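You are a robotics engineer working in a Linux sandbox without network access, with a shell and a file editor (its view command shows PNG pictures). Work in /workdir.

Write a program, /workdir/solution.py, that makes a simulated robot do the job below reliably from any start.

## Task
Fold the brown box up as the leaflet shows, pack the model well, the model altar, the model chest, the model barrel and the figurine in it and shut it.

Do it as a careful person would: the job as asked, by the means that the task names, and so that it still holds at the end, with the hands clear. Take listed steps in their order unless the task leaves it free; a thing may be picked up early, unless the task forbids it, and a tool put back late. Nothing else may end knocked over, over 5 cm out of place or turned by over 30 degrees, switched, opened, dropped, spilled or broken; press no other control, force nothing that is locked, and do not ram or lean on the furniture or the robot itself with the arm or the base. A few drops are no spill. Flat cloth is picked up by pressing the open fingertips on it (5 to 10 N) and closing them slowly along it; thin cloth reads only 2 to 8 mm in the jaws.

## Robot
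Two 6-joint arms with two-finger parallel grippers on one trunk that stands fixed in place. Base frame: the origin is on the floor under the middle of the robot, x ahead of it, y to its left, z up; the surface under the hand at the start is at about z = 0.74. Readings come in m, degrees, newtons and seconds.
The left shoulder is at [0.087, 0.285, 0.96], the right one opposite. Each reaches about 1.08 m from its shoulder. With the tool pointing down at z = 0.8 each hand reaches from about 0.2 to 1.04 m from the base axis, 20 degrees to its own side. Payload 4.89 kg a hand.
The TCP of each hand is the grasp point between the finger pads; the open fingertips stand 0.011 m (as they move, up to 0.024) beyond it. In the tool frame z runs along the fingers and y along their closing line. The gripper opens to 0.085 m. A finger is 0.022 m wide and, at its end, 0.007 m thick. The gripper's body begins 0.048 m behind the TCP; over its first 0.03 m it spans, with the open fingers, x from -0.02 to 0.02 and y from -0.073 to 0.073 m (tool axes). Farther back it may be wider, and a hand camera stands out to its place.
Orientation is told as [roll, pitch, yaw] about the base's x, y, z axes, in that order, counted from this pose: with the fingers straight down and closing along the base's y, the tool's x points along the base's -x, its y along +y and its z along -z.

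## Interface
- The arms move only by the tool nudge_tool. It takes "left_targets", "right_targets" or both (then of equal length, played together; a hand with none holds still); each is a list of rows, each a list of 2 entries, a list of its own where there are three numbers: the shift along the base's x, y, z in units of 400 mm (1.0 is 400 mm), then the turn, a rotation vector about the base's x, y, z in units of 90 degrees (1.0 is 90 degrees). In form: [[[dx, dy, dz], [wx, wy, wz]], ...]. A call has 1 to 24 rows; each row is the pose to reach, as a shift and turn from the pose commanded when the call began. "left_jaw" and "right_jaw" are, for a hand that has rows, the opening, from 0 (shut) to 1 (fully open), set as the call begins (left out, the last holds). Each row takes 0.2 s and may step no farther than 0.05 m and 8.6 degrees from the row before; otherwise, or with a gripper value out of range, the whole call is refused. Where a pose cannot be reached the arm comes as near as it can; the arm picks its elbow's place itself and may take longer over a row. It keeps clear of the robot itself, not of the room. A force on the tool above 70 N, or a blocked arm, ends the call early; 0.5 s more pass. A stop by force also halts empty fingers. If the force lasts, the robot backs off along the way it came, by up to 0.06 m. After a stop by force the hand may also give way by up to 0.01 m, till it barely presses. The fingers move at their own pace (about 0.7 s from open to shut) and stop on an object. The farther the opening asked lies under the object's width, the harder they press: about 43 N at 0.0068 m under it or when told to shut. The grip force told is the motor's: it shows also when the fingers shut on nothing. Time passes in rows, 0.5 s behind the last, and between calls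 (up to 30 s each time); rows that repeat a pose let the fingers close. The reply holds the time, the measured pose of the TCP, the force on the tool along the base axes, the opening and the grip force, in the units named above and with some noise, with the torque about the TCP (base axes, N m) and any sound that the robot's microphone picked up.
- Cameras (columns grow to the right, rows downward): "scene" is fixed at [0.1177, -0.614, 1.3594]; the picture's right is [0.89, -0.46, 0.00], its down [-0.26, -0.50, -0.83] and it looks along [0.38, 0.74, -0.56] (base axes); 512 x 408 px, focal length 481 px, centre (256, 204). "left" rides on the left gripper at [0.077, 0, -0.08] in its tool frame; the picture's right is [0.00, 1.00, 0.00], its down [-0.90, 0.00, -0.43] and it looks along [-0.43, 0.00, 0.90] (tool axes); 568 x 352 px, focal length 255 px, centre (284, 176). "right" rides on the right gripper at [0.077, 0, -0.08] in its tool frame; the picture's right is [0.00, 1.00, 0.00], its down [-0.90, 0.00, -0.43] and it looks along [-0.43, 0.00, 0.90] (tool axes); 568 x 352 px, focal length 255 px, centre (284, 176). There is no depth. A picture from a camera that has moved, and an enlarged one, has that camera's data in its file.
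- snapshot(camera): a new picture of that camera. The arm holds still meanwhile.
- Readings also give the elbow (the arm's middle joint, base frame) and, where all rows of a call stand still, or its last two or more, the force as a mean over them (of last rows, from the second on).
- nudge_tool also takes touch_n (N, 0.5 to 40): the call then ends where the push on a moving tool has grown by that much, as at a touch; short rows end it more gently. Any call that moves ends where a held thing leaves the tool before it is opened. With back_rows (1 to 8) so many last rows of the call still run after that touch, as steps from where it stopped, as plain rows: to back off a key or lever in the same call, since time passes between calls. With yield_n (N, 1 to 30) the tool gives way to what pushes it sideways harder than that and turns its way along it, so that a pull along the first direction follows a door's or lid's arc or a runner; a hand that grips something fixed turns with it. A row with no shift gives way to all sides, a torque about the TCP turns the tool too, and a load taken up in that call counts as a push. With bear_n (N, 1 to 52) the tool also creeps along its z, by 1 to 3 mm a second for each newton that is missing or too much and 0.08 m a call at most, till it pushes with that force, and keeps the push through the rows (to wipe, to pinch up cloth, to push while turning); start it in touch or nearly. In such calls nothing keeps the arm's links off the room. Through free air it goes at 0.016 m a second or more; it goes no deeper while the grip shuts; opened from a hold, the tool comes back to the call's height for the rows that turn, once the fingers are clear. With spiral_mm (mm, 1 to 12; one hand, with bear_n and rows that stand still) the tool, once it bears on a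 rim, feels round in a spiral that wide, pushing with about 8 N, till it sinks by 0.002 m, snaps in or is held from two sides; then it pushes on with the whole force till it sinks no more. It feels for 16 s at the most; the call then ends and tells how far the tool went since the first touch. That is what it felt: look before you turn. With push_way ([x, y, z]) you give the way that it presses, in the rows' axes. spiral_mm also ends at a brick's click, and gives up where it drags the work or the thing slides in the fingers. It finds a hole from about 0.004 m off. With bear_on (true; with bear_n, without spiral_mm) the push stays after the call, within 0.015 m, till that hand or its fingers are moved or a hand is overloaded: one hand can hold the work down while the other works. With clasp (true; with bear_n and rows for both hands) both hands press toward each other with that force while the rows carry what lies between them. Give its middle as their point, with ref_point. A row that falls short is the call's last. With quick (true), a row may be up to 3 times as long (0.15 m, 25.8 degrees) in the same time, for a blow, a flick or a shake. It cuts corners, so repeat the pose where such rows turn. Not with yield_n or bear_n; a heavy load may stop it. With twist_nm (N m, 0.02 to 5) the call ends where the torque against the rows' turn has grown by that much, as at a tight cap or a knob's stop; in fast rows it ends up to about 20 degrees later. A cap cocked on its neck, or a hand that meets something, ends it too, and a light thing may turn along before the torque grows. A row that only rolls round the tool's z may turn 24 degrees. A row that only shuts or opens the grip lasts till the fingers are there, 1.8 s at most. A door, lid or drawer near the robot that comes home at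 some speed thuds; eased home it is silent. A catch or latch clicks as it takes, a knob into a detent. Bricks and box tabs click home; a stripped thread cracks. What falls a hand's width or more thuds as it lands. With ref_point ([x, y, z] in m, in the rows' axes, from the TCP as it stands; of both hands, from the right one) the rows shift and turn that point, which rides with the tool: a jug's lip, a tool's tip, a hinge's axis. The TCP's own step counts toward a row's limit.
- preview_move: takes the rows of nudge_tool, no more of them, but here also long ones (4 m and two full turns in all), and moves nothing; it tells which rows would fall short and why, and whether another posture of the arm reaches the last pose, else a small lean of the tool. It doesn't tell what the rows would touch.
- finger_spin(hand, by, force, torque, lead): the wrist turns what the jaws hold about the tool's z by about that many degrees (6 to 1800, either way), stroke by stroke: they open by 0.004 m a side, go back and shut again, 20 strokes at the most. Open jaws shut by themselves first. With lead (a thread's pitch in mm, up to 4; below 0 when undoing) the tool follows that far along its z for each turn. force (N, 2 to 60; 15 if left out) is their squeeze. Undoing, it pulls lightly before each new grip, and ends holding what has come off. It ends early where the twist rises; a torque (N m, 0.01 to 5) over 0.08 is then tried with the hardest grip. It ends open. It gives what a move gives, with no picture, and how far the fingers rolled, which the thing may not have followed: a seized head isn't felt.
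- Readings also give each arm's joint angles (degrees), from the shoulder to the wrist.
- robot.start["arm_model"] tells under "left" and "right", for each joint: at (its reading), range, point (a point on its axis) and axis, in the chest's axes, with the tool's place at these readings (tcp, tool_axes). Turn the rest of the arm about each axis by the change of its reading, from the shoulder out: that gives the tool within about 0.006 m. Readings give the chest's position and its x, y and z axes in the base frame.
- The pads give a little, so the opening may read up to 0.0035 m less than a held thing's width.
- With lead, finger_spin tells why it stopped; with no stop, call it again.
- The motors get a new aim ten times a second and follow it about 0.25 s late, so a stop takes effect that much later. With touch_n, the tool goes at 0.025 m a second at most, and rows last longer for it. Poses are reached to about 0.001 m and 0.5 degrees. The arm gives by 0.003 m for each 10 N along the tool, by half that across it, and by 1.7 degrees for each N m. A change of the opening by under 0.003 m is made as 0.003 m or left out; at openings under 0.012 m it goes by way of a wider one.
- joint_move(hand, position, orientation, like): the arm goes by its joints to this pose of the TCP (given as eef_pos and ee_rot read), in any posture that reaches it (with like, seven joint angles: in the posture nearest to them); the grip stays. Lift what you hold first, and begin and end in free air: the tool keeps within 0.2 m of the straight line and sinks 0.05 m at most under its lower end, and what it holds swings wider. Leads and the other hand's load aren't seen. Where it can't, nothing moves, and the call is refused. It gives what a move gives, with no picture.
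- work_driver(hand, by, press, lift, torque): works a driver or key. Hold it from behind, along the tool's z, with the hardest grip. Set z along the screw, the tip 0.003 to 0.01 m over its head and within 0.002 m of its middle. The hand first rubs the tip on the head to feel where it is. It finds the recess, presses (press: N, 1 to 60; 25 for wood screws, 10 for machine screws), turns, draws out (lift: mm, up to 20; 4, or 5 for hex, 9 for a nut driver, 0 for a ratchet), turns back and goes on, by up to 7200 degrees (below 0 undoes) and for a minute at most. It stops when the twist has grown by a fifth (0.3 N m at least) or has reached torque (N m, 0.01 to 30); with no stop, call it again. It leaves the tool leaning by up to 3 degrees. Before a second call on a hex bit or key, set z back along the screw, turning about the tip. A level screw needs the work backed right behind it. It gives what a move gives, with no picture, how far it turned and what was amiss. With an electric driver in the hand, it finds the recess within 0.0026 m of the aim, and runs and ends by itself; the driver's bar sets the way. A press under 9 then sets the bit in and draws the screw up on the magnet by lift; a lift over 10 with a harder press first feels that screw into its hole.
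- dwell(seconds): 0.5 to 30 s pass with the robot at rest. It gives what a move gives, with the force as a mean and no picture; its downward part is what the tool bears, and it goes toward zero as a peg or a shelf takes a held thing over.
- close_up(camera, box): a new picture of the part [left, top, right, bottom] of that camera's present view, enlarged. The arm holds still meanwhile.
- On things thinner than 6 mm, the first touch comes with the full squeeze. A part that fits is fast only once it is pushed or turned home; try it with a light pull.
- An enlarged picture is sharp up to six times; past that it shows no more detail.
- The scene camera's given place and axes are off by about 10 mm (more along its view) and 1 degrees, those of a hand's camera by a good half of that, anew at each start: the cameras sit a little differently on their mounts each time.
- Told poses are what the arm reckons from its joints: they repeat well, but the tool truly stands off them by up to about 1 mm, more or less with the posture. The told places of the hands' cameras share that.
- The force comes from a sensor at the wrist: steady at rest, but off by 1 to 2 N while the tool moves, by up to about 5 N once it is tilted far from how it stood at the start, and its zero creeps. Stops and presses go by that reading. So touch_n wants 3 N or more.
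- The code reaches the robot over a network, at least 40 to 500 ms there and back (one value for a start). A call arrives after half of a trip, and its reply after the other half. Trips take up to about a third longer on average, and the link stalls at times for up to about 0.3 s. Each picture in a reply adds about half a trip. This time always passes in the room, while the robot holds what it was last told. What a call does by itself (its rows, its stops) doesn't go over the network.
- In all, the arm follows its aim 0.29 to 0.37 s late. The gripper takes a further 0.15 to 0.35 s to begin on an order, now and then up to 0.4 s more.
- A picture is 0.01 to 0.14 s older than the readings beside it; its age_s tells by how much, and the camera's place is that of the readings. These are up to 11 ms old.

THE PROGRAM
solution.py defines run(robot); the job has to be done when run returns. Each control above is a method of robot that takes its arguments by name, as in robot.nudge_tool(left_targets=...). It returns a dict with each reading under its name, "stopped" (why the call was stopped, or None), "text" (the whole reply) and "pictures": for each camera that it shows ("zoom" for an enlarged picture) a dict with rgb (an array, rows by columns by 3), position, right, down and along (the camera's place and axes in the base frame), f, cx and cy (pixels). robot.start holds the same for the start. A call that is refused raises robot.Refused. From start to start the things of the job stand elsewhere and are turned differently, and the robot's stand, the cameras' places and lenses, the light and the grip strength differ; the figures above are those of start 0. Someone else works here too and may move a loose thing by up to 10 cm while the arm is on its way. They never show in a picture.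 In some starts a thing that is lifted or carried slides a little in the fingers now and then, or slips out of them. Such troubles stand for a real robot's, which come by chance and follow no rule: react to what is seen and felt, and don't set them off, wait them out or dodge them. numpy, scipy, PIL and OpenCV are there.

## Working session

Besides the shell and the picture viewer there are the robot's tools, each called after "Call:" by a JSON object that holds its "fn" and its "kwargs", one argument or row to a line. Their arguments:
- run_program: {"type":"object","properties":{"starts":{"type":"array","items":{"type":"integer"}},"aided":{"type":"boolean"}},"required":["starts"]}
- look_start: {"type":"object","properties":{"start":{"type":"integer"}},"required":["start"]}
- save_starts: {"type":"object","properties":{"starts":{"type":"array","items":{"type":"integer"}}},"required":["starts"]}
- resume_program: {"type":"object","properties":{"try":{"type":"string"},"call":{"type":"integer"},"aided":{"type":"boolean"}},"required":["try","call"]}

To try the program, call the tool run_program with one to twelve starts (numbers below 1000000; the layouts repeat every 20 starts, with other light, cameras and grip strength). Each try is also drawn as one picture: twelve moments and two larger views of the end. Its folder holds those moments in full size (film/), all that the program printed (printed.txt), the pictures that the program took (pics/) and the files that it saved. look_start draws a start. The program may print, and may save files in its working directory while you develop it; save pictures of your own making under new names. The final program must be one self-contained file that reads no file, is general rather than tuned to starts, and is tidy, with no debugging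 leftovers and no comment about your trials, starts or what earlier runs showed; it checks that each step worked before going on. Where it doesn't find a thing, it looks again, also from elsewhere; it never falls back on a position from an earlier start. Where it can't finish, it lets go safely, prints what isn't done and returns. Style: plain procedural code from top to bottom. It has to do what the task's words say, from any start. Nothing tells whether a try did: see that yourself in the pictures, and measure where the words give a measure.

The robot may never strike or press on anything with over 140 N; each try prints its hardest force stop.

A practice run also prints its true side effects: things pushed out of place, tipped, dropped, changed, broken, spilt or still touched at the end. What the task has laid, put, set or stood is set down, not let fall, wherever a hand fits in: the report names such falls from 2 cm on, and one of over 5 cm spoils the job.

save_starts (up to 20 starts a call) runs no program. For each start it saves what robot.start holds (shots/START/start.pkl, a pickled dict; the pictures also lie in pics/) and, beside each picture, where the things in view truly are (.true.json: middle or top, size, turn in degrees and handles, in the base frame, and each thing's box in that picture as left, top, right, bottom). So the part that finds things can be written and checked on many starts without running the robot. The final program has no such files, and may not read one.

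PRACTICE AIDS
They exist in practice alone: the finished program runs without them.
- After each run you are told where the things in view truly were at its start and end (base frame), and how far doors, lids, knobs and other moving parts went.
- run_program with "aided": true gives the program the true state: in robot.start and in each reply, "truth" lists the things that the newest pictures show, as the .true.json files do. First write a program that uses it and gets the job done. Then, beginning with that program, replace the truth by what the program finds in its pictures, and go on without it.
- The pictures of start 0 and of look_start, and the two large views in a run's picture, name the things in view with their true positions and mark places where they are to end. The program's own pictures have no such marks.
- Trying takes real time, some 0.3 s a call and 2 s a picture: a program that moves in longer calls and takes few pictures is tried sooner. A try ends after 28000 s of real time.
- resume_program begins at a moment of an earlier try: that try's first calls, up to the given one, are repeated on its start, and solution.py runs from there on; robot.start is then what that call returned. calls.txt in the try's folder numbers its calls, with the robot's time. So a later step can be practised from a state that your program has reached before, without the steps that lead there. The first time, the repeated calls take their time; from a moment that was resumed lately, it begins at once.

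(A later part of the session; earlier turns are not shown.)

Call:
{"fn": "run_program", "kwargs": {
  "starts": [100,101,102,103,104,105,106,107,108,109]
}}

```text
start 100: the program ran to its end; ended at 1199 s after 558 calls; force stops 0; side effects: none; picture: runs/052_start100/film.png
truly, at the start (base frame, m): brown box middle [0.516, 0.054, 0.741], turned 79.0 degrees; model well middle [0.517, -0.125, 0.749], turned -27.0 degrees; brown box inside top [0.514, 0.054, 0.742], turned 79.0 degrees; model altar middle [0.575, 0.226, 0.75], turned 132.0 degrees; model chest middle [0.347, -0.211, 0.751], turned -22.0 degrees; model barrel middle [0.398, 0.237, 0.752], turned -105.0 degrees; figurine middle [0.669, 0.206, 0.753], turned 120.0 degrees; brown box right side middle [0.534, 0.153, 0.741], turned to -0.0 degrees (shut 90.0, open 0.0); brown box right front ear middle [0.62, 0.136, 0.741], turned to -0.0 degrees (shut 90.0, open 0.0); brown box right back ear middle [0.451, 0.168, 0.741], turned to 0.0 degrees (shut 90.0, open 0.0); brown box left front ear middle [0.582, -0.061, 0.741], turned to -0.0 degrees (shut 90.0, open 0.0); crypt corner tile middle [0.55, -0.285, 0.777], turned -86.0 degrees; brown box left side middle [0.497, -0.045, 0.741], turned to -0.0 degrees (shut 90.0, open 0.0); crypt corner tile middle [0.635, -0.285, 0.777], turned -84.0 degrees; crypt wall tile middle [0.465, -0.285, 0.771], turned -87.0 degrees; brown box left back ear middle [0.414, -0.029, 0.741], turned to 0.0 degrees (shut 90.0, open 0.0)
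truly, at the end (base frame, m): brown box wall top middle [0.561, -0.007, 0.79], turned to 86.9 degrees (shut 90.0, open 0.0); brown box lid middle [0.56, 0.057, 0.788], turned to 94.3 degrees (shut 90.0, open 0.0); brown box inner wall middle [0.561, -0.004, 0.766], turned to 92.2 degrees (shut 90.0, open 0.0); brown box front wall middle [0.561, -0.01, 0.766], turned to 89.4 degrees (shut 90.0, open 0.0); brown box lid flap middle [0.561, 0.0, 0.766], turned to 85.4 degrees (shut 90.0, open 0.0); brown box left side middle [0.484, 0.05, 0.766], turned to 89.8 degrees (shut 90.0, open 0.0); brown box right side middle [0.637, 0.052, 0.766], turned to 89.5 degrees (shut 90.0, open 0.0); brown box back wall middle [0.56, 0.113, 0.766], turned to 87.6 degrees (shut 90.0, open 0.0); box leaflet middle [0.858, 0.02, 0.873], turned -93.0 degrees; crypt corner tile middle [0.55, -0.285, 0.777], turned -86.0 degrees; crypt corner tile middle [0.635, -0.285, 0.777], turned -84.0 degrees; crypt wall tile middle [0.465, -0.285, 0.771], turned -87.0 degrees; model plank door middle [0.465, -0.375, 0.769], turned -90.0 degrees; model tomb middle [0.55, -0.375, 0.749], turned -82.0 degrees; crypt wall tile middle [0.635, -0.375, 0.771], turned -95.0 degrees; art brush middle [0.912, -0.245, 0.866], turned 159.0 degrees
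truly, parts that move: brown box right side turns from 90 (shut) to 0 (open) degrees: -0 at the start, -0 to 144.2 on the way, 89.5 at the end; brown box right front ear turns from 90 (shut) to 0 (open) degrees: -0 at the start, -19.1 to 148.5 on the way, 89.6 at the end; brown box right back ear turns from 90 (shut) to 0 (open) degrees: 0 at the start, -19.1 to 148.1 on the way, 89.4 at the end; brown box left front ear turns from 90 (shut) to 0 (open) degrees: -0 at the start, -18.7 to 148.8 on the way, 89.6 at the end; brown box left side turns from 90 (shut) to 0 (open) degrees: -0 at the start, -0 to 144 on the way, 89.8 at the end; brown box left back ear turns from 90 (shut) to 0 (open) degrees: 0 at the start, -18.7 to 147 on the way, 89.4 at the end; brown box right lid wing turns from 90 (shut) to 0 (open) degrees: 0 at the start, 0 to 150.2 on the way, 88.8 at the end; brown box lid turns from 90 (shut) to 0 (open) degrees: -0 at the start, -0.1 to 94.3 on the way, 94.3 at the end
Trying again: the model chest is no longer under the fingers
Trying again: stopped in row 18 (right hand): the held thing left the tool; the commanded pose is now the measured one
The box is folded, packed and shut.

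start 101: the program ran to its end; ended at 1124 s after 523 calls; force stops 0; side effects: none; picture: runs/052_start101/film.png
truly, at the start (base frame, m): brown box middle [0.594, 0.084, 0.741], turned 63.0 degrees; model well middle [0.481, -0.155, 0.749], turned -96.0 degrees; brown box inside top [0.593, 0.085, 0.742], turned 63.0 degrees; model altar middle [0.651, 0.261, 0.75], turned 118.0 degrees; model chest middle [0.49, -0.067, 0.751], turned 153.0 degrees; model barrel middle [0.581, 0.27, 0.752], turned 125.0 degrees; figurine middle [0.729, 0.249, 0.753], turned 137.0 degrees; crypt corner tile middle [0.6, -0.285, 0.777], turned -86.0 degrees; crypt wall tile middle [0.515, -0.285, 0.771], turned -87.0 degrees; brown box left front ear middle [0.626, -0.045, 0.741], turned to -0.0 degrees (shut 90.0, open 0.0); brown box left side middle [0.549, -0.006, 0.741], turned to -0.0 degrees (shut 90.0, open 0.0); crypt corner tile middle [0.685, -0.285, 0.777], turned -84.0 degrees; model plank door middle [0.515, -0.375, 0.769], turned -90.0 degrees; brown box left back ear middle [0.474, 0.033, 0.741], turned to 0.0 degrees (shut 90.0, open 0.0); door holder middle [0.515, -0.375, 0.751], turned -90.0 degrees; small caddy drawer middle [0.59, 0.615, 0.761], turned -86.0 degrees
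truly, at the end (base frame, m): brown box wall top middle [0.56, 0.003, 0.79], turned to 88.4 degrees (shut 90.0, open 0.0); brown box lid middle [0.56, 0.068, 0.788], turned to 94.0 degrees (shut 90.0, open 0.0); brown box lid flap middle [0.56, 0.011, 0.767], turned to 85.8 degrees (shut 90.0, open 0.0); brown box inner wall middle [0.56, 0.007, 0.766], turned to 90.8 degrees (shut 90.0, open 0.0); brown box front wall middle [0.56, 0.0, 0.766], turned to 89.4 degrees (shut 90.0, open 0.0); brown box left lid wing middle [0.487, 0.065, 0.77], turned to 87.9 degrees (shut 90.0, open 0.0); brown box left side middle [0.483, 0.061, 0.766], turned to 89.5 degrees (shut 90.0, open 0.0); brown box right side middle [0.636, 0.062, 0.766], turned to 89.5 degrees (shut 90.0, open 0.0); brown box back wall middle [0.559, 0.123, 0.766], turned to 87.5 degrees (shut 90.0, open 0.0); crypt corner tile middle [0.6, -0.285, 0.777], turned -86.0 degrees; crypt wall tile middle [0.515, -0.285, 0.771], turned -87.0 degrees; crypt corner tile middle [0.685, -0.285, 0.777], turned -84.0 degrees; box leaflet middle [0.913, 0.023, 0.873], turned -91.0 degrees; model plank door middle [0.515, -0.375, 0.769], turned -90.0 degrees; small caddy drawer middle [0.59, 0.615, 0.761], turned -86.0 degrees; door holder middle [0.515, -0.375, 0.751], turned -90.0 degrees
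truly, parts that move: brown box left front ear turns from 90 (shut) to 0 (open) degrees: -0 at the start, -11.6 to 149.5 on the way, 89.6 at the end; brown box left side turns from 90 (shut) to 0 (open) degrees: -0 at the start, -0 to 141.4 on the way, 89.5 at the end; brown box left back ear turns from 90 (shut) to 0 (open) degrees: 0 at the start, -11.6 to 147.5 on the way, 89.4 at the end; brown box lid flap turns from 90 (shut) to 0 (open) degrees: 0 at the start, 0 to 110.8 on the way, 85.8 at the end; brown box lid turns from 90 (shut) to 0 (open) degrees: -0 at the start, -2.4 to 94 on the way, 94 at the end; brown box left lid wing turns from 90 (shut) to 0 (open) degrees: 0 at the start, 0 to 148.7 on the way, 87.9 at the end; brown box right lid wing turns from 90 (shut) to 0 (open) degrees: 0 at the start, 0 to 148.4 on the way, 87.9 at the end; brown box back wall turns from 90 (shut) to 0 (open) degrees: -0 at the start, -0.2 to 90.5 on the way, 87.5 at the end
The box is folded, packed and shut.

start 102: the program ran to its end; ended at 1239 s after 495 calls; force stops 0; side effects: none; picture: runs/052_start102/film.png
truly, at the start (base frame, m): brown box middle [0.547, 0.012, 0.741], turned 67.0 degrees; model well middle [0.407, -0.216, 0.749], turned 84.0 degrees; brown box inside top [0.545, 0.013, 0.742], turned 67.0 degrees; model altar middle [0.494, 0.204, 0.75], turned -81.0 degrees; model chest middle [0.45, -0.142, 0.751], turned -168.0 degrees; model barrel middle [0.733, 0.199, 0.752], turned 120.0 degrees; figurine middle [0.712, 0.138, 0.753], turned 133.0 degrees; crypt corner tile middle [0.6, -0.335, 0.777], turned -86.0 degrees; crypt wall tile middle [0.515, -0.335, 0.771], turned -87.0 degrees; crypt corner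 tile middle [0.685, -0.335, 0.777], turned -84.0 degrees; model plank door middle [0.515, -0.425, 0.769], turned -90.0 degrees; door holder middle [0.515, -0.425, 0.751], turned -90.0 degrees; brown box left front ear middle [0.587, -0.114, 0.741], turned to -0.0 degrees (shut 90.0, open 0.0); model tomb middle [0.6, -0.425, 0.749], turned -82.0 degrees; crypt wall tile middle [0.685, -0.425, 0.771], turned -95.0 degrees; brown box left side middle [0.507, -0.08, 0.741], turned to -0.0 degrees (shut 90.0, open 0.0)
truly, at the end (base frame, m): brown box wall top middle [0.561, -0.037, 0.79], turned to 85.1 degrees (shut 90.0, open 0.0); brown box lid middle [0.561, 0.027, 0.788], turned to 94.6 degrees (shut 90.0, open 0.0); brown box inner wall middle [0.561, -0.034, 0.766], turned to 94.0 degrees (shut 90.0, open 0.0); brown box front wall middle [0.561, -0.04, 0.766], turned to 89.4 degrees (shut 90.0, open 0.0); brown box lid flap middle [0.561, -0.03, 0.765], turned to 85.1 degrees (shut 90.0, open 0.0); brown box right side middle [0.637, 0.021, 0.766], turned to 89.6 degrees (shut 90.0, open 0.0); brown box left side middle [0.484, 0.021, 0.766], turned to 89.6 degrees (shut 90.0, open 0.0); brown box back wall middle [0.56, 0.083, 0.766], turned to 87.6 degrees (shut 90.0, open 0.0); crypt corner tile middle [0.6, -0.335, 0.777], turned -86.0 degrees; crypt wall tile middle [0.515, -0.335, 0.771], turned -87.0 degrees; crypt corner tile middle [0.685, -0.335, 0.777], turned -84.0 degrees; box leaflet middle [0.927, -0.032, 0.873], turned -91.0 degrees; small caddy drawer middle [0.59, 0.565, 0.761], turned -86.0 degrees; model plank door middle [0.515, -0.425, 0.769], turned -90.0 degrees; door holder middle [0.515, -0.425, 0.751], turned -90.0 degrees; model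 tomb middle [0.6, -0.425, 0.749], turned -82.0 degrees
truly, parts that move: brown box left front ear turns from 90 (shut) to 0 (open) degrees: -0 at the start, -14.2 to 148.3 on the way, 89.6 at the end; brown box left side turns from 90 (shut) to 0 (open) degrees: -0 at the start, -0 to 142.7 on the way, 89.6 at the end; brown box right lid wing turns from 90 (shut) to 0 (open) degrees: 0 at the start, 0 to 149.6 on the way, 88.7 at the end; brown box lid flap turns from 90 (shut) to 0 (open) degrees: -0 at the start, -0 to 109.8 on the way, 85.1 at the end; brown box lid turns from 90 (shut) to 0 (open) degrees: -0 at the start, -0.1 to 94.6 on the way, 94.6 at the end; brown box right back ear turns from 90 (shut) to 0 (open) degrees: 0 at the start, -17.6 to 148.2 on the way, 89.5 at the end; brown box left back ear turns from 90 (shut) to 0 (open) degrees: 0 at the start, -14.2 to 147.9 on the way, 89.4 at the end; brown box back wall turns from 90 (shut) to 0 (open) degrees: -0 at the start, -0.2 to 90.5 on the way, 87.6 at the end
The box is folded, packed and shut.

start 103: the program ran to its end; ended at 1294 s after 583 calls; force stops 0; side effects: none; picture: runs/052_start103/film.png
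truly, at the start (base frame, m): brown box middle [0.647, -0.097, 0.741], turned 105.0 degrees; model well middle [0.605, -0.311, 0.749], turned 136.0 degrees; brown box inside top [0.646, -0.097, 0.742], turned 105.0 degrees; model altar middle [0.697, 0.108, 0.75], turned -73.0 degrees; model chest middle [0.454, -0.293, 0.751], turned 118.0 degrees; model barrel middle [0.617, 0.073, 0.752], turned -60.0 degrees; figurine middle [0.379, 0.052, 0.753], turned 121.0 degrees; crypt corner tile middle [0.6, -0.435, 0.777], turned -86.0 degrees; crypt wall tile middle [0.515, -0.435, 0.771], turned -87.0 degrees; crypt corner tile middle [0.685, -0.435, 0.777], turned -84.0 degrees; brown box left back ear middle [0.591, -0.215, 0.741], turned to 0.0 degrees (shut 90.0, open 0.0); brown box left lid wing middle [0.507, -0.226, 0.741], turned to 0.0 degrees (shut 90.0, open 0.0); brown box left side middle [0.673, -0.194, 0.741], turned to -0.0 degrees (shut 90.0, open 0.0); model plank door middle [0.515, -0.525, 0.769], turned -90.0 degrees; brown box right side middle [0.622, 0.001, 0.741], turned to -0.0 degrees (shut 90.0, open 0.0); brown box right front ear middle [0.706, 0.022, 0.741], turned to -0.0 degrees (shut 90.0, open 0.0)
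truly, at the end (base frame, m): brown box inside top [0.561, -0.067, 0.742], turned 0.0 degrees; brown box wall top middle [0.561, -0.127, 0.79], turned to 84.6 degrees (shut 90.0, open 0.0); brown box lid middle [0.561, -0.063, 0.788], turned to 93.7 degrees (shut 90.0, open 0.0); brown box inner wall middle [0.561, -0.123, 0.766], turned to 94.5 degrees (shut 90.0, open 0.0); brown box lid flap middle [0.561, -0.12, 0.767], turned to 86.2 degrees (shut 90.0, open 0.0); brown box front wall middle [0.561, -0.129, 0.766], turned to 89.4 degrees (shut 90.0, open 0.0); brown box left lid wing middle [0.488, -0.065, 0.77], turned to 88.3 degrees (shut 90.0, open 0.0); brown box left side middle [0.484, -0.069, 0.766], turned to 89.4 degrees (shut 90.0, open 0.0); brown box right side middle [0.637, -0.069, 0.766], turned to 89.4 degrees (shut 90.0, open 0.0); brown box back wall middle [0.561, -0.007, 0.766], turned to 88.0 degrees (shut 90.0, open 0.0); crypt corner tile middle [0.6, -0.435, 0.777], turned -86.0 degrees; crypt corner tile middle [0.685, -0.435, 0.777], turned -84.0 degrees; box leaflet middle [0.917, -0.108, 0.873], turned -88.0 degrees; small caddy drawer middle [0.59, 0.465, 0.761], turned -86.0 degrees
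truly, parts that move: brown box left back ear turns from 90 (shut) to 0 (open) degrees: 0 at the start, -15 to 147.5 on the way, 89.4 at the end; brown box left lid wing turns from 90 (shut) to 0 (open) degrees: 0 at the start, 0 to 149.2 on the way, 88.3 at the end; brown box left side turns from 90 (shut) to 0 (open) degrees: -0 at the start, -0 to 143.1 on the way, 89.4 at the end; brown box right side turns from 90 (shut) to 0 (open) degrees: -0 at the start, -0 to 142.5 on the way, 89.4 at the end; brown box right front ear turns from 90 (shut) to 0 (open) degrees: -0 at the start, -13.8 to 147.8 on the way, 89.6 at the end; brown box lid flap turns from 90 (shut) to 0 (open) degrees: 0 at the start, 0 to 110.1 on the way, 86.2 at the end; brown box lid turns from 90 (shut) to 0 (open) degrees: -0 at the start, -0.7 to 93.7 on the way, 93.7 at the end; brown box right lid wing turns from 90 (shut) to 0 (open) degrees: 0 at the start, 0 to 149.9 on the way, 88.7 at the end
Trying again: the model well is no longer under the fingers
Trying again: stopped in row 8 (left hand): the held thing left the tool; the commanded pose is now the measured one
The box is folded, packed and shut.

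start 104: the program ran to its end; ended at 1160 s after 514 calls; force stops 0; side effects: none; picture: runs/052_start104/film.png
truly, at the start (base frame, m): brown box middle [0.536, -0.048, 0.741], turned -96.0 degrees; model well middle [0.466, -0.22, 0.749], turned 74.0 degrees; brown box inside top [0.538, -0.048, 0.742], turned -96.0 degrees; model altar middle [0.702, 0.113, 0.75], turned -170.0 degrees; model chest middle [0.699, -0.249, 0.751], turned -126.0 degrees; model barrel middle [0.759, 0.11, 0.752], turned 173.0 degrees; figurine middle [0.67, 0.176, 0.753], turned -166.0 degrees; crypt corner tile middle [0.65, -0.385, 0.777], turned -86.0 degrees; crypt corner tile middle [0.735, -0.385, 0.777], turned -84.0 degrees; crypt wall tile middle [0.565, -0.385, 0.771], turned -87.0 degrees; brown box left back ear middle [0.631, 0.043, 0.741], turned to 0.0 degrees (shut 90.0, open 0.0); brown box left lid wing middle [0.713, 0.024, 0.741], turned to 0.0 degrees (shut 90.0, open 0.0); brown box right lid wing middle [0.695, -0.155, 0.741], turned to 0.0 degrees (shut 90.0, open 0.0); model plank door middle [0.565, -0.475, 0.769], turned -90.0 degrees; brown box right back ear middle [0.61, -0.157, 0.741], turned to 0.0 degrees (shut 90.0, open 0.0); brown box left side middle [0.547, 0.052, 0.741], turned to -0.0 degrees (shut 90.0, open 0.0)
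truly, at the end (base frame, m): brown box wall top middle [0.54, -0.115, 0.79], turned to 85.5 degrees (shut 90.0, open 0.0); brown box lid middle [0.54, -0.051, 0.788], turned to 94.2 degrees (shut 90.0, open 0.0); brown box inner wall middle [0.54, -0.112, 0.766], turned to 93.6 degrees (shut 90.0, open 0.0); brown box front wall middle [0.54, -0.118, 0.766], turned to 89.4 degrees (shut 90.0, open 0.0); brown box lid flap middle [0.54, -0.108, 0.766], turned to 85.6 degrees (shut 90.0, open 0.0); brown box left lid wing middle [0.468, -0.053, 0.77], turned to 89.7 degrees (shut 90.0, open 0.0); brown box left side middle [0.464, -0.057, 0.766], turned to 89.5 degrees (shut 90.0, open 0.0); brown box right side middle [0.617, -0.057, 0.766], turned to 89.5 degrees (shut 90.0, open 0.0); brown box back wall middle [0.54, 0.004, 0.766], turned to 87.6 degrees (shut 90.0, open 0.0); crypt wall tile middle [0.565, -0.385, 0.771], turned -87.0 degrees; crypt corner tile middle [0.65, -0.385, 0.777], turned -86.0 degrees; crypt corner tile middle [0.735, -0.385, 0.777], turned -84.0 degrees; model plank door middle [0.565, -0.475, 0.769], turned -90.0 degrees; door holder middle [0.565, -0.475, 0.751], turned -90.0 degrees; model tomb middle [0.65, -0.475, 0.749], turned -82.0 degrees
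truly, parts that move: brown box left back ear turns from 90 (shut) to 0 (open) degrees: 0 at the start, -21.3 to 147.6 on the way, 89.4 at the end; brown box left lid wing turns from 90 (shut) to 0 (open) degrees: 0 at the start, 0 to 151.4 on the way, 89.7 at the end; brown box right lid wing turns from 90 (shut) to 0 (open) degrees: 0 at the start, 0 to 151.7 on the way, 89.8 at the end; brown box right back ear turns from 90 (shut) to 0 (open) degrees: 0 at the start, -19.9 to 148.4 on the way, 89.4 at the end; brown box left side turns from 90 (shut) to 0 (open) degrees: -0 at the start, -0 to 144.9 on the way, 89.5 at the end; brown box right front ear turns from 90 (shut) to 0 (open) degrees: -0 at the start, -19.9 to 148.1 on the way, 89.6 at the end; brown box left front ear turns from 90 (shut) to 0 (open) degrees: -0 at the start, -21.3 to 148.5 on the way, 89.6 at the end; brown box inner wall turns from 90 (shut) to 0 (open) degrees: -0 at the start, -0 to 126.7 on the way, 93.6 at the end
Trying again: stopped in row 5 (right hand): the held thing left the tool; the commanded pose is now the measured one
The box is folded, packed and shut.

start 105: the program ran to its end; ended at 1051 s after 488 calls; force stops 0; side effects: none; picture: runs/052_start105/film.png
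truly, at the start (base frame, m): brown box middle [0.578, -0.104, 0.741], turned -69.0 degrees; model well middle [0.548, -0.331, 0.749], turned -179.0 degrees; brown box inside top [0.58, -0.104, 0.742], turned -69.0 degrees; model altar middle [0.68, 0.116, 0.75], turned -89.0 degrees; model chest middle [0.658, -0.291, 0.751], turned 99.0 degrees; model barrel middle [0.581, 0.069, 0.752], turned -54.0 degrees; figurine middle [0.451, 0.069, 0.753], turned -71.0 degrees; crypt corner tile middle [0.65, -0.435, 0.777], turned -86.0 degrees; crypt wall tile middle [0.565, -0.435, 0.771], turned -87.0 degrees; model plank door middle [0.565, -0.525, 0.769], turned -90.0 degrees; crypt corner tile middle [0.735, -0.435, 0.777], turned -84.0 degrees; model tomb middle [0.65, -0.525, 0.749], turned -82.0 degrees; brown box left lid wing middle [0.703, 0.04, 0.741], turned to 0.0 degrees (shut 90.0, open 0.0); door holder middle [0.565, -0.525, 0.751], turned -90.0 degrees; crypt wall tile middle [0.735, -0.525, 0.771], turned -95.0 degrees; brown box left back ear middle [0.621, 0.019, 0.741], turned to 0.0 degrees (shut 90.0, open 0.0)
truly, at the end (base frame, m): brown box wall top middle [0.536, -0.125, 0.79], turned to 86.9 degrees (shut 90.0, open 0.0); brown box lid middle [0.536, -0.06, 0.788], turned to 93.9 degrees (shut 90.0, open 0.0); brown box lid flap middle [0.536, -0.118, 0.767], turned to 85.9 degrees (shut 90.0, open 0.0); brown box inner wall middle [0.536, -0.121, 0.766], turned to 92.2 degrees (shut 90.0, open 0.0); brown box front wall middle [0.536, -0.128, 0.766], turned to 89.4 degrees (shut 90.0, open 0.0); brown box left lid wing middle [0.463, -0.063, 0.77], turned to 88.6 degrees (shut 90.0, open 0.0); brown box left side middle [0.459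, -0.067, 0.766], turned to 89.5 degrees (shut 90.0, open 0.0); brown box right side middle [0.612, -0.066, 0.766], turned to 89.4 degrees (shut 90.0, open 0.0); brown box back wall middle [0.536, -0.005, 0.766], turned to 87.5 degrees (shut 90.0, open 0.0); crypt wall tile middle [0.565, -0.435, 0.771], turned -87.0 degrees; crypt corner tile middle [0.65, -0.435, 0.777], turned -86.0 degrees; crypt corner tile middle [0.735, -0.435, 0.777], turned -84.0 degrees; small caddy drawer middle [0.64, 0.465, 0.761], turned -86.0 degrees; box leaflet middle [0.954, -0.097, 0.873], turned -90.0 degrees
truly, parts that move: brown box left lid wing turns from 90 (shut) to 0 (open) degrees: 0 at the start, 0 to 149.9 on the way, 88.6 at the end; brown box left back ear turns from 90 (shut) to 0 (open) degrees: 0 at the start, -13.7 to 148.1 on the way, 89.4 at the end; brown box inner wall turns from 90 (shut) to 0 (open) degrees: -0 at the start, -0 to 125.1 on the way, 92.2 at the end; brown box wall top turns from 90 (shut) to 0 (open) degrees: -0 at the start, -0.4 to 89.4 on the way, 86.9 at the end; brown box front wall turns from 90 (shut) to 0 (open) degrees: -0 at the start, -0.2 to 90.6 on the way, 89.4 at the end; brown box left front ear turns from 90 (shut) to 0 (open) degrees: -0 at the start, -13.7 to 147.9 on the way, 89.6 at the end; brown box right front ear turns from 90 (shut) to 0 (open) degrees: -0 at the start, -21.9 to 147.8 on the way, 89.6 at the end; brown box left side turns from 90 (shut) to 0 (open) degrees: -0 at the start, -0 to 142.5 on the way, 89.5 at the end
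The box is folded, packed and shut.

start 106: the program ran to its end; ended at 999 s after 483 calls; force stops 0; side effects: none; picture: runs/052_start106/film.png
truly, at the start (base frame, m): brown box middle [0.501, -0.07, 0.741], turned -58.0 degrees; model well middle [0.58, -0.284, 0.749], turned 62.0 degrees; brown box inside top [0.502, -0.069, 0.742], turned -58.0 degrees; model altar middle [0.5, 0.147, 0.75], turned -132.0 degrees; model chest middle [0.414, -0.311, 0.751], turned 3.0 degrees; model barrel middle [0.429, 0.131, 0.752], turned 84.0 degrees; figurine middle [0.664, 0.167, 0.753], turned -47.0 degrees; crypt corner tile middle [0.685, -0.385, 0.777], turned -84.0 degrees; crypt corner tile middle [0.6, -0.385, 0.777], turned -86.0 degrees; crypt wall tile middle [0.685, -0.475, 0.771], turned -95.0 degrees; crypt wall tile middle [0.515, -0.385, 0.771], turned -87.0 degrees; model tomb middle [0.6, -0.475, 0.749], turned -82.0 degrees; brown box right side middle [0.554, -0.156, 0.741], turned to -0.0 degrees (shut 90.0, open 0.0); brown box left lid wing middle [0.597, 0.095, 0.741], turned to 0.0 degrees (shut 90.0, open 0.0); brown box right back ear middle [0.625, -0.111, 0.741], turned to 0.0 degrees (shut 90.0, open 0.0); brown box right front ear middle [0.48, -0.201, 0.741], turned to -0.0 degrees (shut 90.0, open 0.0)
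truly, at the end (base frame, m): brown box wall top middle [0.532, -0.126, 0.79], turned to 86.9 degrees (shut 90.0, open 0.0); brown box lid middle [0.532, -0.061, 0.788], turned to 94.5 degrees (shut 90.0, open 0.0); brown box inner wall middle [0.532, -0.122, 0.766], turned to 92.2 degrees (shut 90.0, open 0.0); brown box front wall middle [0.532, -0.129, 0.766], turned to 89.4 degrees (shut 90.0, open 0.0); brown box lid flap middle [0.532, -0.118, 0.766], turned to 85.2 degrees (shut 90.0, open 0.0); brown box left lid wing middle [0.46, -0.064, 0.77], turned to 90.3 degrees (shut 90.0, open 0.0); brown box left side middle [0.456, -0.068, 0.766], turned to 89.9 degrees (shut 90.0, open 0.0); brown box right side middle [0.609, -0.068, 0.766], turned to 89.6 degrees (shut 90.0, open 0.0); brown box back wall middle [0.532, -0.006, 0.766], turned to 87.6 degrees (shut 90.0, open 0.0); crypt wall tile middle [0.515, -0.385, 0.771], turned -87.0 degrees; crypt corner tile middle [0.6, -0.385, 0.777], turned -86.0 degrees; crypt corner tile middle [0.685, -0.385, 0.777], turned -84.0 degrees; box leaflet middle [0.928, -0.073, 0.873], turned -90.0 degrees; crypt wall tile middle [0.685, -0.475, 0.771], turned -95.0 degrees
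truly, parts that move: brown box right side turns from 90 (shut) to 0 (open) degrees: -0 at the start, -0 to 143.8 on the way, 89.6 at the end; brown box left lid wing turns from 90 (shut) to 0 (open) degrees: 0 at the start, 0 to 152.5 on the way, 90.3 at the end; brown box right back ear turns from 90 (shut) to 0 (open) degrees: 0 at the start, -18 to 148.1 on the way, 89.4 at the end; brown box right front ear turns from 90 (shut) to 0 (open) degrees: -0 at the start, -18 to 147.3 on the way, 89.6 at the end; brown box inner wall turns from 90 (shut) to 0 (open) degrees: -0 at the start, -0 to 126.9 on the way, 92.2 at the end; brown box wall top turns from 90 (shut) to 0 (open) degrees: -0 at the start, -0 to 89.5 on the way, 86.9 at the end; brown box front wall turns from 90 (shut) to 0 (open) degrees: -0 at the start, -0.1 to 90.7 on the way, 89.4 at the end; brown box left front ear turns from 90 (shut) to 0 (open) degrees: -0 at the start, -18.1 to 147.7 on the way, 89.6 at the end
The box is folded, packed and shut.

start 107: the program ran to its end; ended at 1392 s after 609 calls; force stops 0; side effects: none; picture: runs/052_start107/film.png
truly, at the start (base frame, m): brown box middle [0.477, 0.096, 0.741], turned -102.0 degrees; model well middle [0.434, -0.139, 0.749], turned -95.0 degrees; brown box inside top [0.479, 0.096, 0.742], turned -102.0 degrees; model altar middle [0.761, 0.22, 0.75], turned -129.0 degrees; model chest middle [0.482, -0.082, 0.751], turned -1.0 degrees; model barrel middle [0.545, 0.249, 0.752], turned 110.0 degrees; figurine middle [0.42, 0.268, 0.753], turned -58.0 degrees; brown box right lid wing middle [0.624, -0.026, 0.741], turned to 0.0 degrees (shut 90.0, open 0.0); brown box right back ear middle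 [0.54, -0.019, 0.741], turned to 0.0 degrees (shut 90.0, open 0.0); crypt corner tile middle [0.6, -0.285, 0.777], turned -86.0 degrees; crypt wall tile middle [0.515, -0.285, 0.771], turned -87.0 degrees; crypt corner tile middle [0.685, -0.285, 0.777], turned -84.0 degrees; brown box right side middle [0.457, -0.002, 0.741], turned to -0.0 degrees (shut 90.0, open 0.0); brown box lid middle [0.639, 0.063, 0.741], turned to -0.0 degrees (shut 90.0, open 0.0); brown box back wall middle [0.561, 0.079, 0.741], turned to -0.0 degrees (shut 90.0, open 0.0); brown box lid flap middle [0.714, 0.048, 0.741], turned to 0.0 degrees (shut 90.0, open 0.0)
truly, at the end (base frame, m): brown box wall top middle [0.529, -0.001, 0.79], turned to 83.7 degrees (shut 90.0, open 0.0); brown box lid middle [0.529, 0.063, 0.788], turned to 94.5 degrees (shut 90.0, open 0.0); brown box inner wall middle [0.529, 0.002, 0.766], turned to 95.4 degrees (shut 90.0, open 0.0); brown box front wall middle [0.529, -0.004, 0.766], turned to 89.4 degrees (shut 90.0, open 0.0); brown box lid flap middle [0.529, 0.006, 0.766], turned to 85.2 degrees (shut 90.0, open 0.0); brown box left side middle [0.453, 0.056, 0.766], turned to 89.7 degrees (shut 90.0, open 0.0); brown box right side middle [0.606, 0.057, 0.766], turned to 89.5 degrees (shut 90.0, open 0.0); brown box back wall middle [0.529, 0.118, 0.766], turned to 87.6 degrees (shut 90.0, open 0.0); model plank door middle [0.515, -0.375, 0.769], turned -90.0 degrees; box leaflet middle [0.927, 0.053, 0.873], turned -89.0 degrees; door holder middle [0.515, -0.375, 0.751], turned -90.0 degrees; small caddy drawer middle [0.59, 0.615, 0.761], turned -86.0 degrees
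truly, parts that move: brown box right lid wing turns from 90 (shut) to 0 (open) degrees: 0 at the start, 0 to 148.9 on the way, 88.2 at the end; brown box right back ear turns from 90 (shut) to 0 (open) degrees: 0 at the start, -14.1 to 148.3 on the way, 89.4 at the end; brown box right side turns from 90 (shut) to 0 (open) degrees: -0 at the start, -0 to 142.6 on the way, 89.5 at the end; brown box lid turns from 90 (shut) to 0 (open) degrees: -0 at the start, -0 to 94.5 on the way, 94.5 at the end; brown box back wall turns from 90 (shut) to 0 (open) degrees: -0 at the start, -0.2 to 90.5 on the way, 87.6 at the end; brown box lid flap turns from 90 (shut) to 0 (open) degrees: 0 at the start, 0 to 112.7 on the way, 85.2 at the end; brown box left front ear turns from 90 (shut) to 0 (open) degrees: -0 at the start, -20.9 to 147.3 on the way, 89.6 at the end; brown box wall top turns from 90 (shut) to 0 (open) degrees: -0 at the start, -0 to 86.2 on the way, 83.7 at the end
Trying again: the fingers shut on nothing at the figurine
Trying again: stopped in row 11 (right hand): the held thing left the tool; the commanded pose is now the measured one
Trying again: stopped in row 8 (right hand): the held thing left the tool; the commanded pose is now the measured one
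The box is folded, packed and shut.

start 108: the program ran to its end; ended at 1305 s after 521 calls; force stops 0; side effects: none; picture: runs/052_start108/film.png
truly, at the start (base frame, m): brown box middle [0.62, -0.191, 0.741], turned -34.0 degrees; model well middle [0.452, -0.244, 0.749], turned 83.0 degrees; brown box inside top [0.621, -0.189, 0.742], turned -34.0 degrees; model altar middle [0.762, 0.098, 0.75], turned 126.0 degrees; model chest middle [0.466, -0.343, 0.751], turned -169.0 degrees; model barrel middle [0.458, -0.024, 0.752], turned 78.0 degrees; figurine middle [0.498, 0.112, 0.753], turned -105.0 degrees; brown box left lid wing middle [0.64, -0.001, 0.741], turned to 0.0 degrees (shut 90.0, open 0.0); brown box lid flap middle [0.756, 0.009, 0.741], turned to 0.0 degrees (shut 90.0, open 0.0); brown box lid middle [0.713, -0.054, 0.741], turned to -0.0 degrees (shut 90.0, open 0.0); brown box left back ear middle [0.585, -0.064, 0.741], turned to 0.0 degrees (shut 90.0, open 0.0); brown box back wall middle [0.668, -0.12, 0.741], turned to -0.0 degrees (shut 90.0, open 0.0); brown box right lid wing middle [0.79, -0.102, 0.741], turned to 0.0 degrees (shut 90.0, open 0.0); brown box left side middle [0.537, -0.134, 0.741], turned to -0.0 degrees (shut 90.0, open 0.0); brown box inner wall middle [0.542, -0.305, 0.741], turned to -0.0 degrees (shut 90.0, open 0.0); brown box left front ear middle [0.489, -0.206, 0.741], turned to -0.0 degrees (shut 90.0, open 0.0)
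truly, at the end (base frame, m): brown box wall top middle [0.54, -0.126, 0.79], turned to 86.7 degrees (shut 90.0, open 0.0); brown box lid middle [0.54, -0.062, 0.789], turned to 93.5 degrees (shut 90.0, open 0.0); brown box lid flap middle [0.54, -0.119, 0.768], turned to 86.2 degrees (shut 90.0, open 0.0); brown box inner wall middle [0.54, -0.123, 0.766], turned to 92.4 degrees (shut 90.0, open 0.0); brown box front wall middle [0.54, -0.129, 0.766], turned to 89.4 degrees (shut 90.0, open 0.0); brown box left lid wing middle [0.468, -0.064, 0.771], turned to 90.0 degrees (shut 90.0, open 0.0); brown box left side middle [0.464, -0.068, 0.766], turned to 89.8 degrees (shut 90.0, open 0.0); brown box right side middle [0.617, -0.068, 0.766], turned to 89.4 degrees (shut 90.0, open 0.0); brown box back wall middle [0.54, -0.007, 0.766], turned to 87.5 degrees (shut 90.0, open 0.0); crypt wall tile middle [0.565, -0.435, 0.771], turned -87.0 degrees; crypt corner tile middle [0.65, -0.435, 0.777], turned -86.0 degrees; crypt corner tile middle [0.735, -0.435, 0.777], turned -84.0 degrees; box leaflet middle [0.967, -0.104, 0.873], turned -89.0 degrees; door holder middle [0.565, -0.525, 0.751], turned -90.0 degrees
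truly, parts that move: brown box left lid wing turns from 90 (shut) to 0 (open) degrees: 0 at the start, 0 to 151.6 on the way, 90 at the end; brown box lid flap turns from 90 (shut) to 0 (open) degrees: 0 at the start, 0 to 112.1 on the way, 86.2 at the end; brown box lid turns from 90 (shut) to 0 (open) degrees: -0 at the start, -0 to 93.5 on the way, 93.5 at the end; brown box left back ear turns from 90 (shut) to 0 (open) degrees: 0 at the start, -12.9 to 148 on the way, 89.4 at the end; brown box back wall turns from 90 (shut) to 0 (open) degrees: -0 at the start, -0.2 to 90.5 on the way, 87.5 at the end; brown box right lid wing turns from 90 (shut) to 0 (open) degrees: 0 at the start, 0 to 152.7 on the way, 90.2 at the end; brown box left side turns from 90 (shut) to 0 (open) degrees: -0 at the start, -0 to 142.1 on the way, 89.8 at the end; brown box inner wall turns from 90 (shut) to 0 (open) degrees: -0 at the start, -0 to 124.9 on the way, 92.4 at the end
The box is folded, packed and shut.

start 109: the program ran to its end; ended at 1233 s after 542 calls; force stops 1, the hardest at 70 N; side effects: none; picture: runs/052_start109/film.png
truly, at the start (base frame, m): brown box middle [0.446, -0.066, 0.741], turned -112.0 degrees; model well middle [0.544, -0.304, 0.749], turned -109.0 degrees; brown box inside top [0.448, -0.067, 0.742], turned -112.0 degrees; model altar middle [0.536, 0.089, 0.75], turned -68.0 degrees; model chest middle [0.407, -0.355, 0.751], turned 31.0 degrees; model barrel middle [0.341, 0.114, 0.752], turned -135.0 degrees; figurine middle [0.602, 0.05, 0.753], turned 177.0 degrees; crypt corner tile middle [0.55, -0.435, 0.777], turned -86.0 degrees; crypt corner tile middle [0.635, -0.435, 0.777], turned -84.0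 degrees; brown box right lid wing middle [0.568, -0.213, 0.741], turned to 0.0 degrees (shut 90.0, open 0.0); brown box left side middle [0.485, 0.027, 0.741], turned to -0.0 degrees (shut 90.0, open 0.0); brown box left back ear middle [0.563, -0.005, 0.741], turned to 0.0 degrees (shut 90.0, open 0.0); crypt wall tile middle [0.465, -0.435, 0.771], turned -87.0 degrees; brown box right back ear middle [0.487, -0.191, 0.741], turned to 0.0 degrees (shut 90.0, open 0.0); brown box left front ear middle [0.404, 0.06, 0.741], turned to -0.0 degrees (shut 90.0, open 0.0); brown box lid flap middle [0.67, -0.158, 0.741], turned to 0.0 degrees (shut 90.0, open 0.0)
truly, at the end (base frame, m): brown box wall top middle [0.473, -0.13, 0.79], turned to 85.1 degrees (shut 90.0, open 0.0); brown box lid middle [0.473, -0.065, 0.787], turned to 94.9 degrees (shut 90.0, open 0.0); brown box inner wall middle [0.473, -0.126, 0.766], turned to 94.1 degrees (shut 90.0, open 0.0); brown box front wall middle [0.473, -0.132, 0.766], turned to 89.4 degrees (shut 90.0, open 0.0); brown box lid flap middle [0.473, -0.122, 0.765], turned to 84.9 degrees (shut 90.0, open 0.0); brown box left lid wing middle [0.4, -0.068, 0.769], turned to 88.7 degrees (shut 90.0, open 0.0); brown box left side middle [0.396, -0.072, 0.766], turned to 89.8 degrees (shut 90.0, open 0.0); brown box right side middle [0.549, -0.071, 0.766], turned to 89.6 degrees (shut 90.0, open 0.0); brown box back wall middle [0.472, -0.01, 0.766], turned to 87.6 degrees (shut 90.0, open 0.0); crypt wall tile middle [0.465, -0.435, 0.771], turned -87.0 degrees; crypt corner tile middle [0.55, -0.435, 0.777], turned -86.0 degrees; crypt corner tile middle [0.635, -0.435, 0.777], turned -84.0 degrees; small caddy drawer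 middle [0.54, 0.465, 0.761], turned -86.0 degrees; box leaflet middle [0.871, -0.083, 0.873], turned -86.0 degrees; model plank door middle [0.465, -0.525, 0.769], turned -90.0 degrees; door holder middle [0.465, -0.525, 0.751], turned -90.0 degrees
truly, parts that move: brown box right lid wing turns from 90 (shut) to 0 (open) degrees: 0 at the start, 0 to 151.5 on the way, 89.6 at the end; brown box left side turns from 90 (shut) to 0 (open) degrees: -0 at the start, -0 to 143.3 on the way, 89.8 at the end; brown box left back ear turns from 90 (shut) to 0 (open) degrees: 0 at the start, -16.5 to 148 on the way, 89.4 at the end; brown box right back ear turns from 90 (shut) to 0 (open) degrees: 0 at the start, -18.7 to 147.7 on the way, 89.4 at the end; brown box left front ear turns from 90 (shut) to 0 (open) degrees: -0 at the start, -16.5 to 148.4 on the way, 89.6 at the end; brown box lid flap turns from 90 (shut) to 0 (open) degrees: 0 at the start, 0 to 109.4 on the way, 84.9 at the end; brown box right side turns from 90 (shut) to 0 (open) degrees: -0 at the start, -0 to 144 on the way, 89.6 at the end; brown box right front ear turns from 90 (shut) to 0 (open) degrees: -0 at the start, -18.8 to 148 on the way, 89.6 at the end
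Trying again: stopped in row 12 (right hand): the force on the tool passed its limit at 70 N (the readings are from after the stop); the commanded pose is now the measured one
Trying again: stopped in row 12 (left hand): the held thing left the tool; the commanded pose is now the measured one
The box is folded, packed and shut.
```

```bash
cd /workdir && ls runs/052_start100 runs/052_start100/film; ls runs/052_start100/pics | tail -24; tail -5 runs/052_start100/calls.txt | cut -c1-200; cat runs/052_start100/printed.txt
```

```text
runs/052_start100:
calls.txt
film
film.png
pics
printed.txt
solution.py

runs/052_start100/film:
00_0s.png
01_42s.png
02_83s.png
03_147s.png
04_210s.png
05_292s.png
06_404s.png
07_564s.png
08_739s.png
09_916s.png
10_1073s.png
11_1199s.png
552_left.json
552_left.png
555_left.json
555_left.png
558_left.json
558_left.png
572_left.json
572_left.png
574_left.json
574_left.png
575_right.json
575_right.png
588_left.json
588_left.png
589_right.json
589_right.png
591_left.json
591_left.png
592_right.json
592_right.png
615_left.json
615_left.png
616_right.json
616_right.png
554 1185.5 s nudge_tool
555 1194.2 s dwell
556 1198.7 s nudge_tool
557 1198.8 s snapshot
558 1199.1 s snapshot
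Trying again: the model chest is no longer under the fingers
Trying again: stopped in row 18 (right hand): the held thing left the tool; the commanded pose is now the measured one
The box is folded, packed and shut.
```

```bash
cd /workdir && cat > dev/packed.py <<'E'
import sys,glob,os
from PIL import Image,ImageDraw
run=sys.argv[1]
dirs=sorted(glob.glob(f'/workdir/runs/{run}_start*'))
W,H=568,352
cols=3
rows=(len(dirs)+cols-1)//cols
out=Image.new('RGB',(cols*W,rows*H))
for i,d in enumerate(dirs):
    ps=sorted(glob.glob(d+'/pics/*.png'),key=lambda p:int(os.path.basename(p).split('_')[0]))
    k=int(sys.argv[2]) if len(sys.argv)>2 else -9
    im=Image.open(ps[k]).convert('RGB')
    ImageDraw.Draw(im).text((5,5),os.path.basename(d)+' '+os.path.basename(ps[k]),fill=(255,255,0))
    out.paste(im,((i%cols)*W,(i//cols)*H))
out.save('/tmp/packed.png')
E
python3 dev/packed.py 052 -9
```

```text
(no output)
```

View /tmp/packed.png

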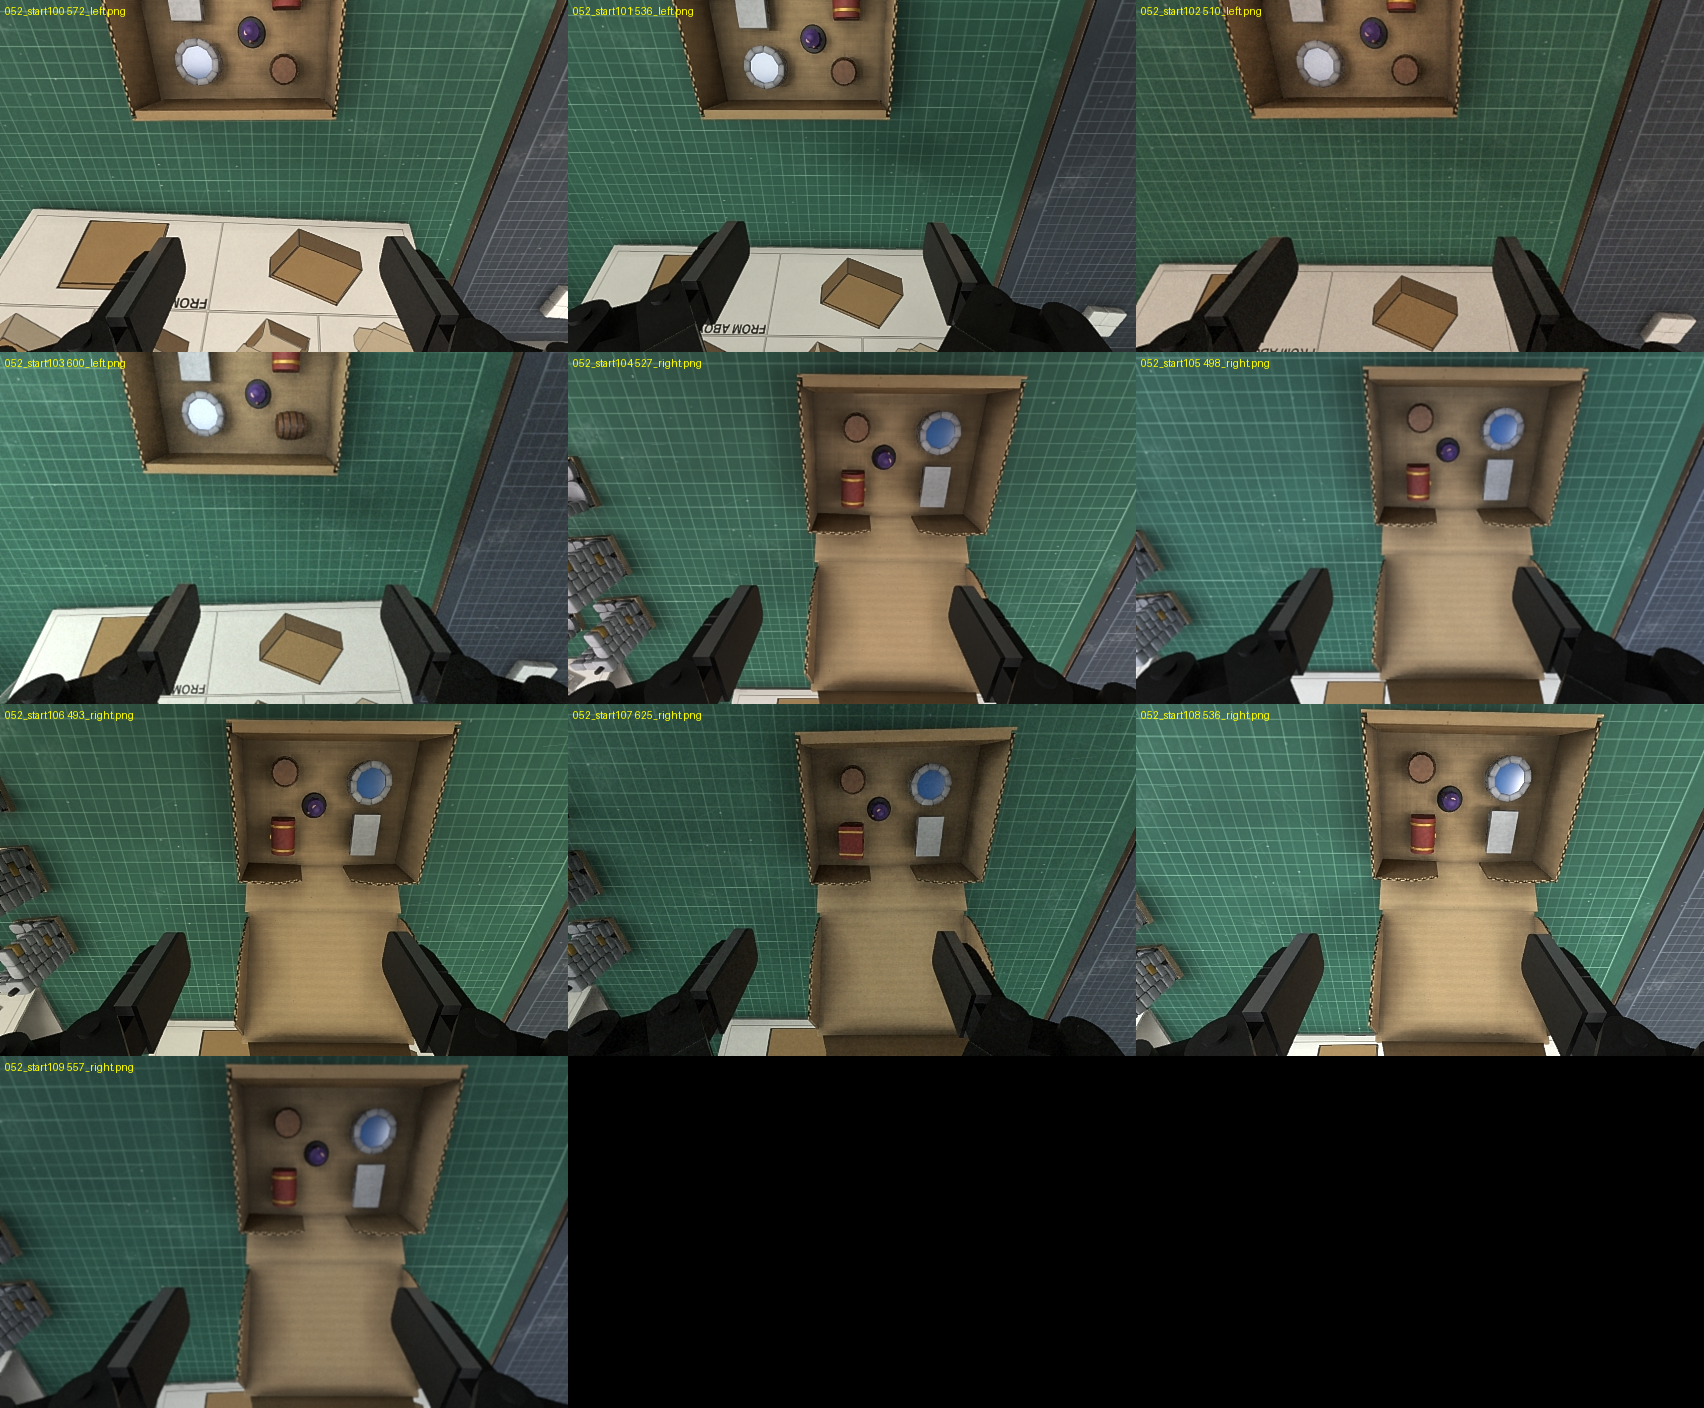

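```bash
cd /workdir && grep -H "passed its limit" runs/04[0-9]*/log.txt runs/05*/log.txt 2>/dev/null | grep -v MISHAP | cut -c1-230 | tail -20; cat dev/pry.py | head -40
```

```text
runs/042_start0/log.txt:  298 t608 pry_up<bend_panel l(20.2 274.8 0.3) F(-1 0 2) o0.0 >>stopped in row 4 (left hand): the force on the tool passed its limit at 70 N (the readings are from after the stop); the commanded pose is now
runs/042_start3/log.txt:  360 t708 pry_up<bend_panel r(-19.9 274.7 0.1) F(1 -1 1) o0.0 >>stopped in row 3 (right hand): the force on the tool passed its limit at 70 N (the readings are from after the stop); the commanded pose is n
runs/042_start3/log.txt:  375 t734 pry_up<bend_panel r(-19.6 268.4 -0.2) F(1 -0 3) o0.0 >>stopped in row 7 (right hand): the force on the tool passed its limit at 70 N (the readings are from after the stop); the commanded pose is 
runs/049_start30/log.txt:  63 t130 pry_up<bend_panel r(137.5 0.0 -0.2) F(0 -1 0) o0.0 >>stopped in row 13 (right hand): the force on the tool passed its limit at 70 N (the readings are from after the stop); the commanded pose is n
runs/051_start33/log.txt:  176 t374 pry_up<raise_front l(-10.2 -168.1 -0.1) F(-1 0 1) o0.0 >>stopped in row 13 (left hand): the force on the tool passed its limit at 70 N (the readings are from after the stop); the commanded pose 
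import sys,glob,re
for d in sorted(glob.glob('/workdir/runs/'+sys.argv[1]+'_*')):
    L=[l for l in open(d+'/log.txt').read().split('\n') if re.match(r'  \d+ t\d+ pry_up',l)]
    out=[]
    for i in range(0,len(L)-3,4):
        g=[list(map(float,re.search(r'[lr]\(([^)]*)\) F\(([^)]*)\)',l).expand(r'\1 \2').split())) for l in L[i:i+4]]
        x,y,z,fx,fy,fz=g[0]
        k='F' if y>240 else 'W' if y>150 else 'I' if y<-140 else 'S'
        f=abs(fy) if k in 'FI' else abs(fx); j=4 if k in 'FI' else 3
        ok=max(abs(g[1][j]),abs(g[2][j]))>2.5
        out.append('%s%s z%.1f %d/%d>%d'%(k,'' if ok else '!!',z,f,fz,abs(g[1][j])))
    print(d.split('/')[-1][:3]+'_'+d.split('start')[-1],' | '.join(out))
```

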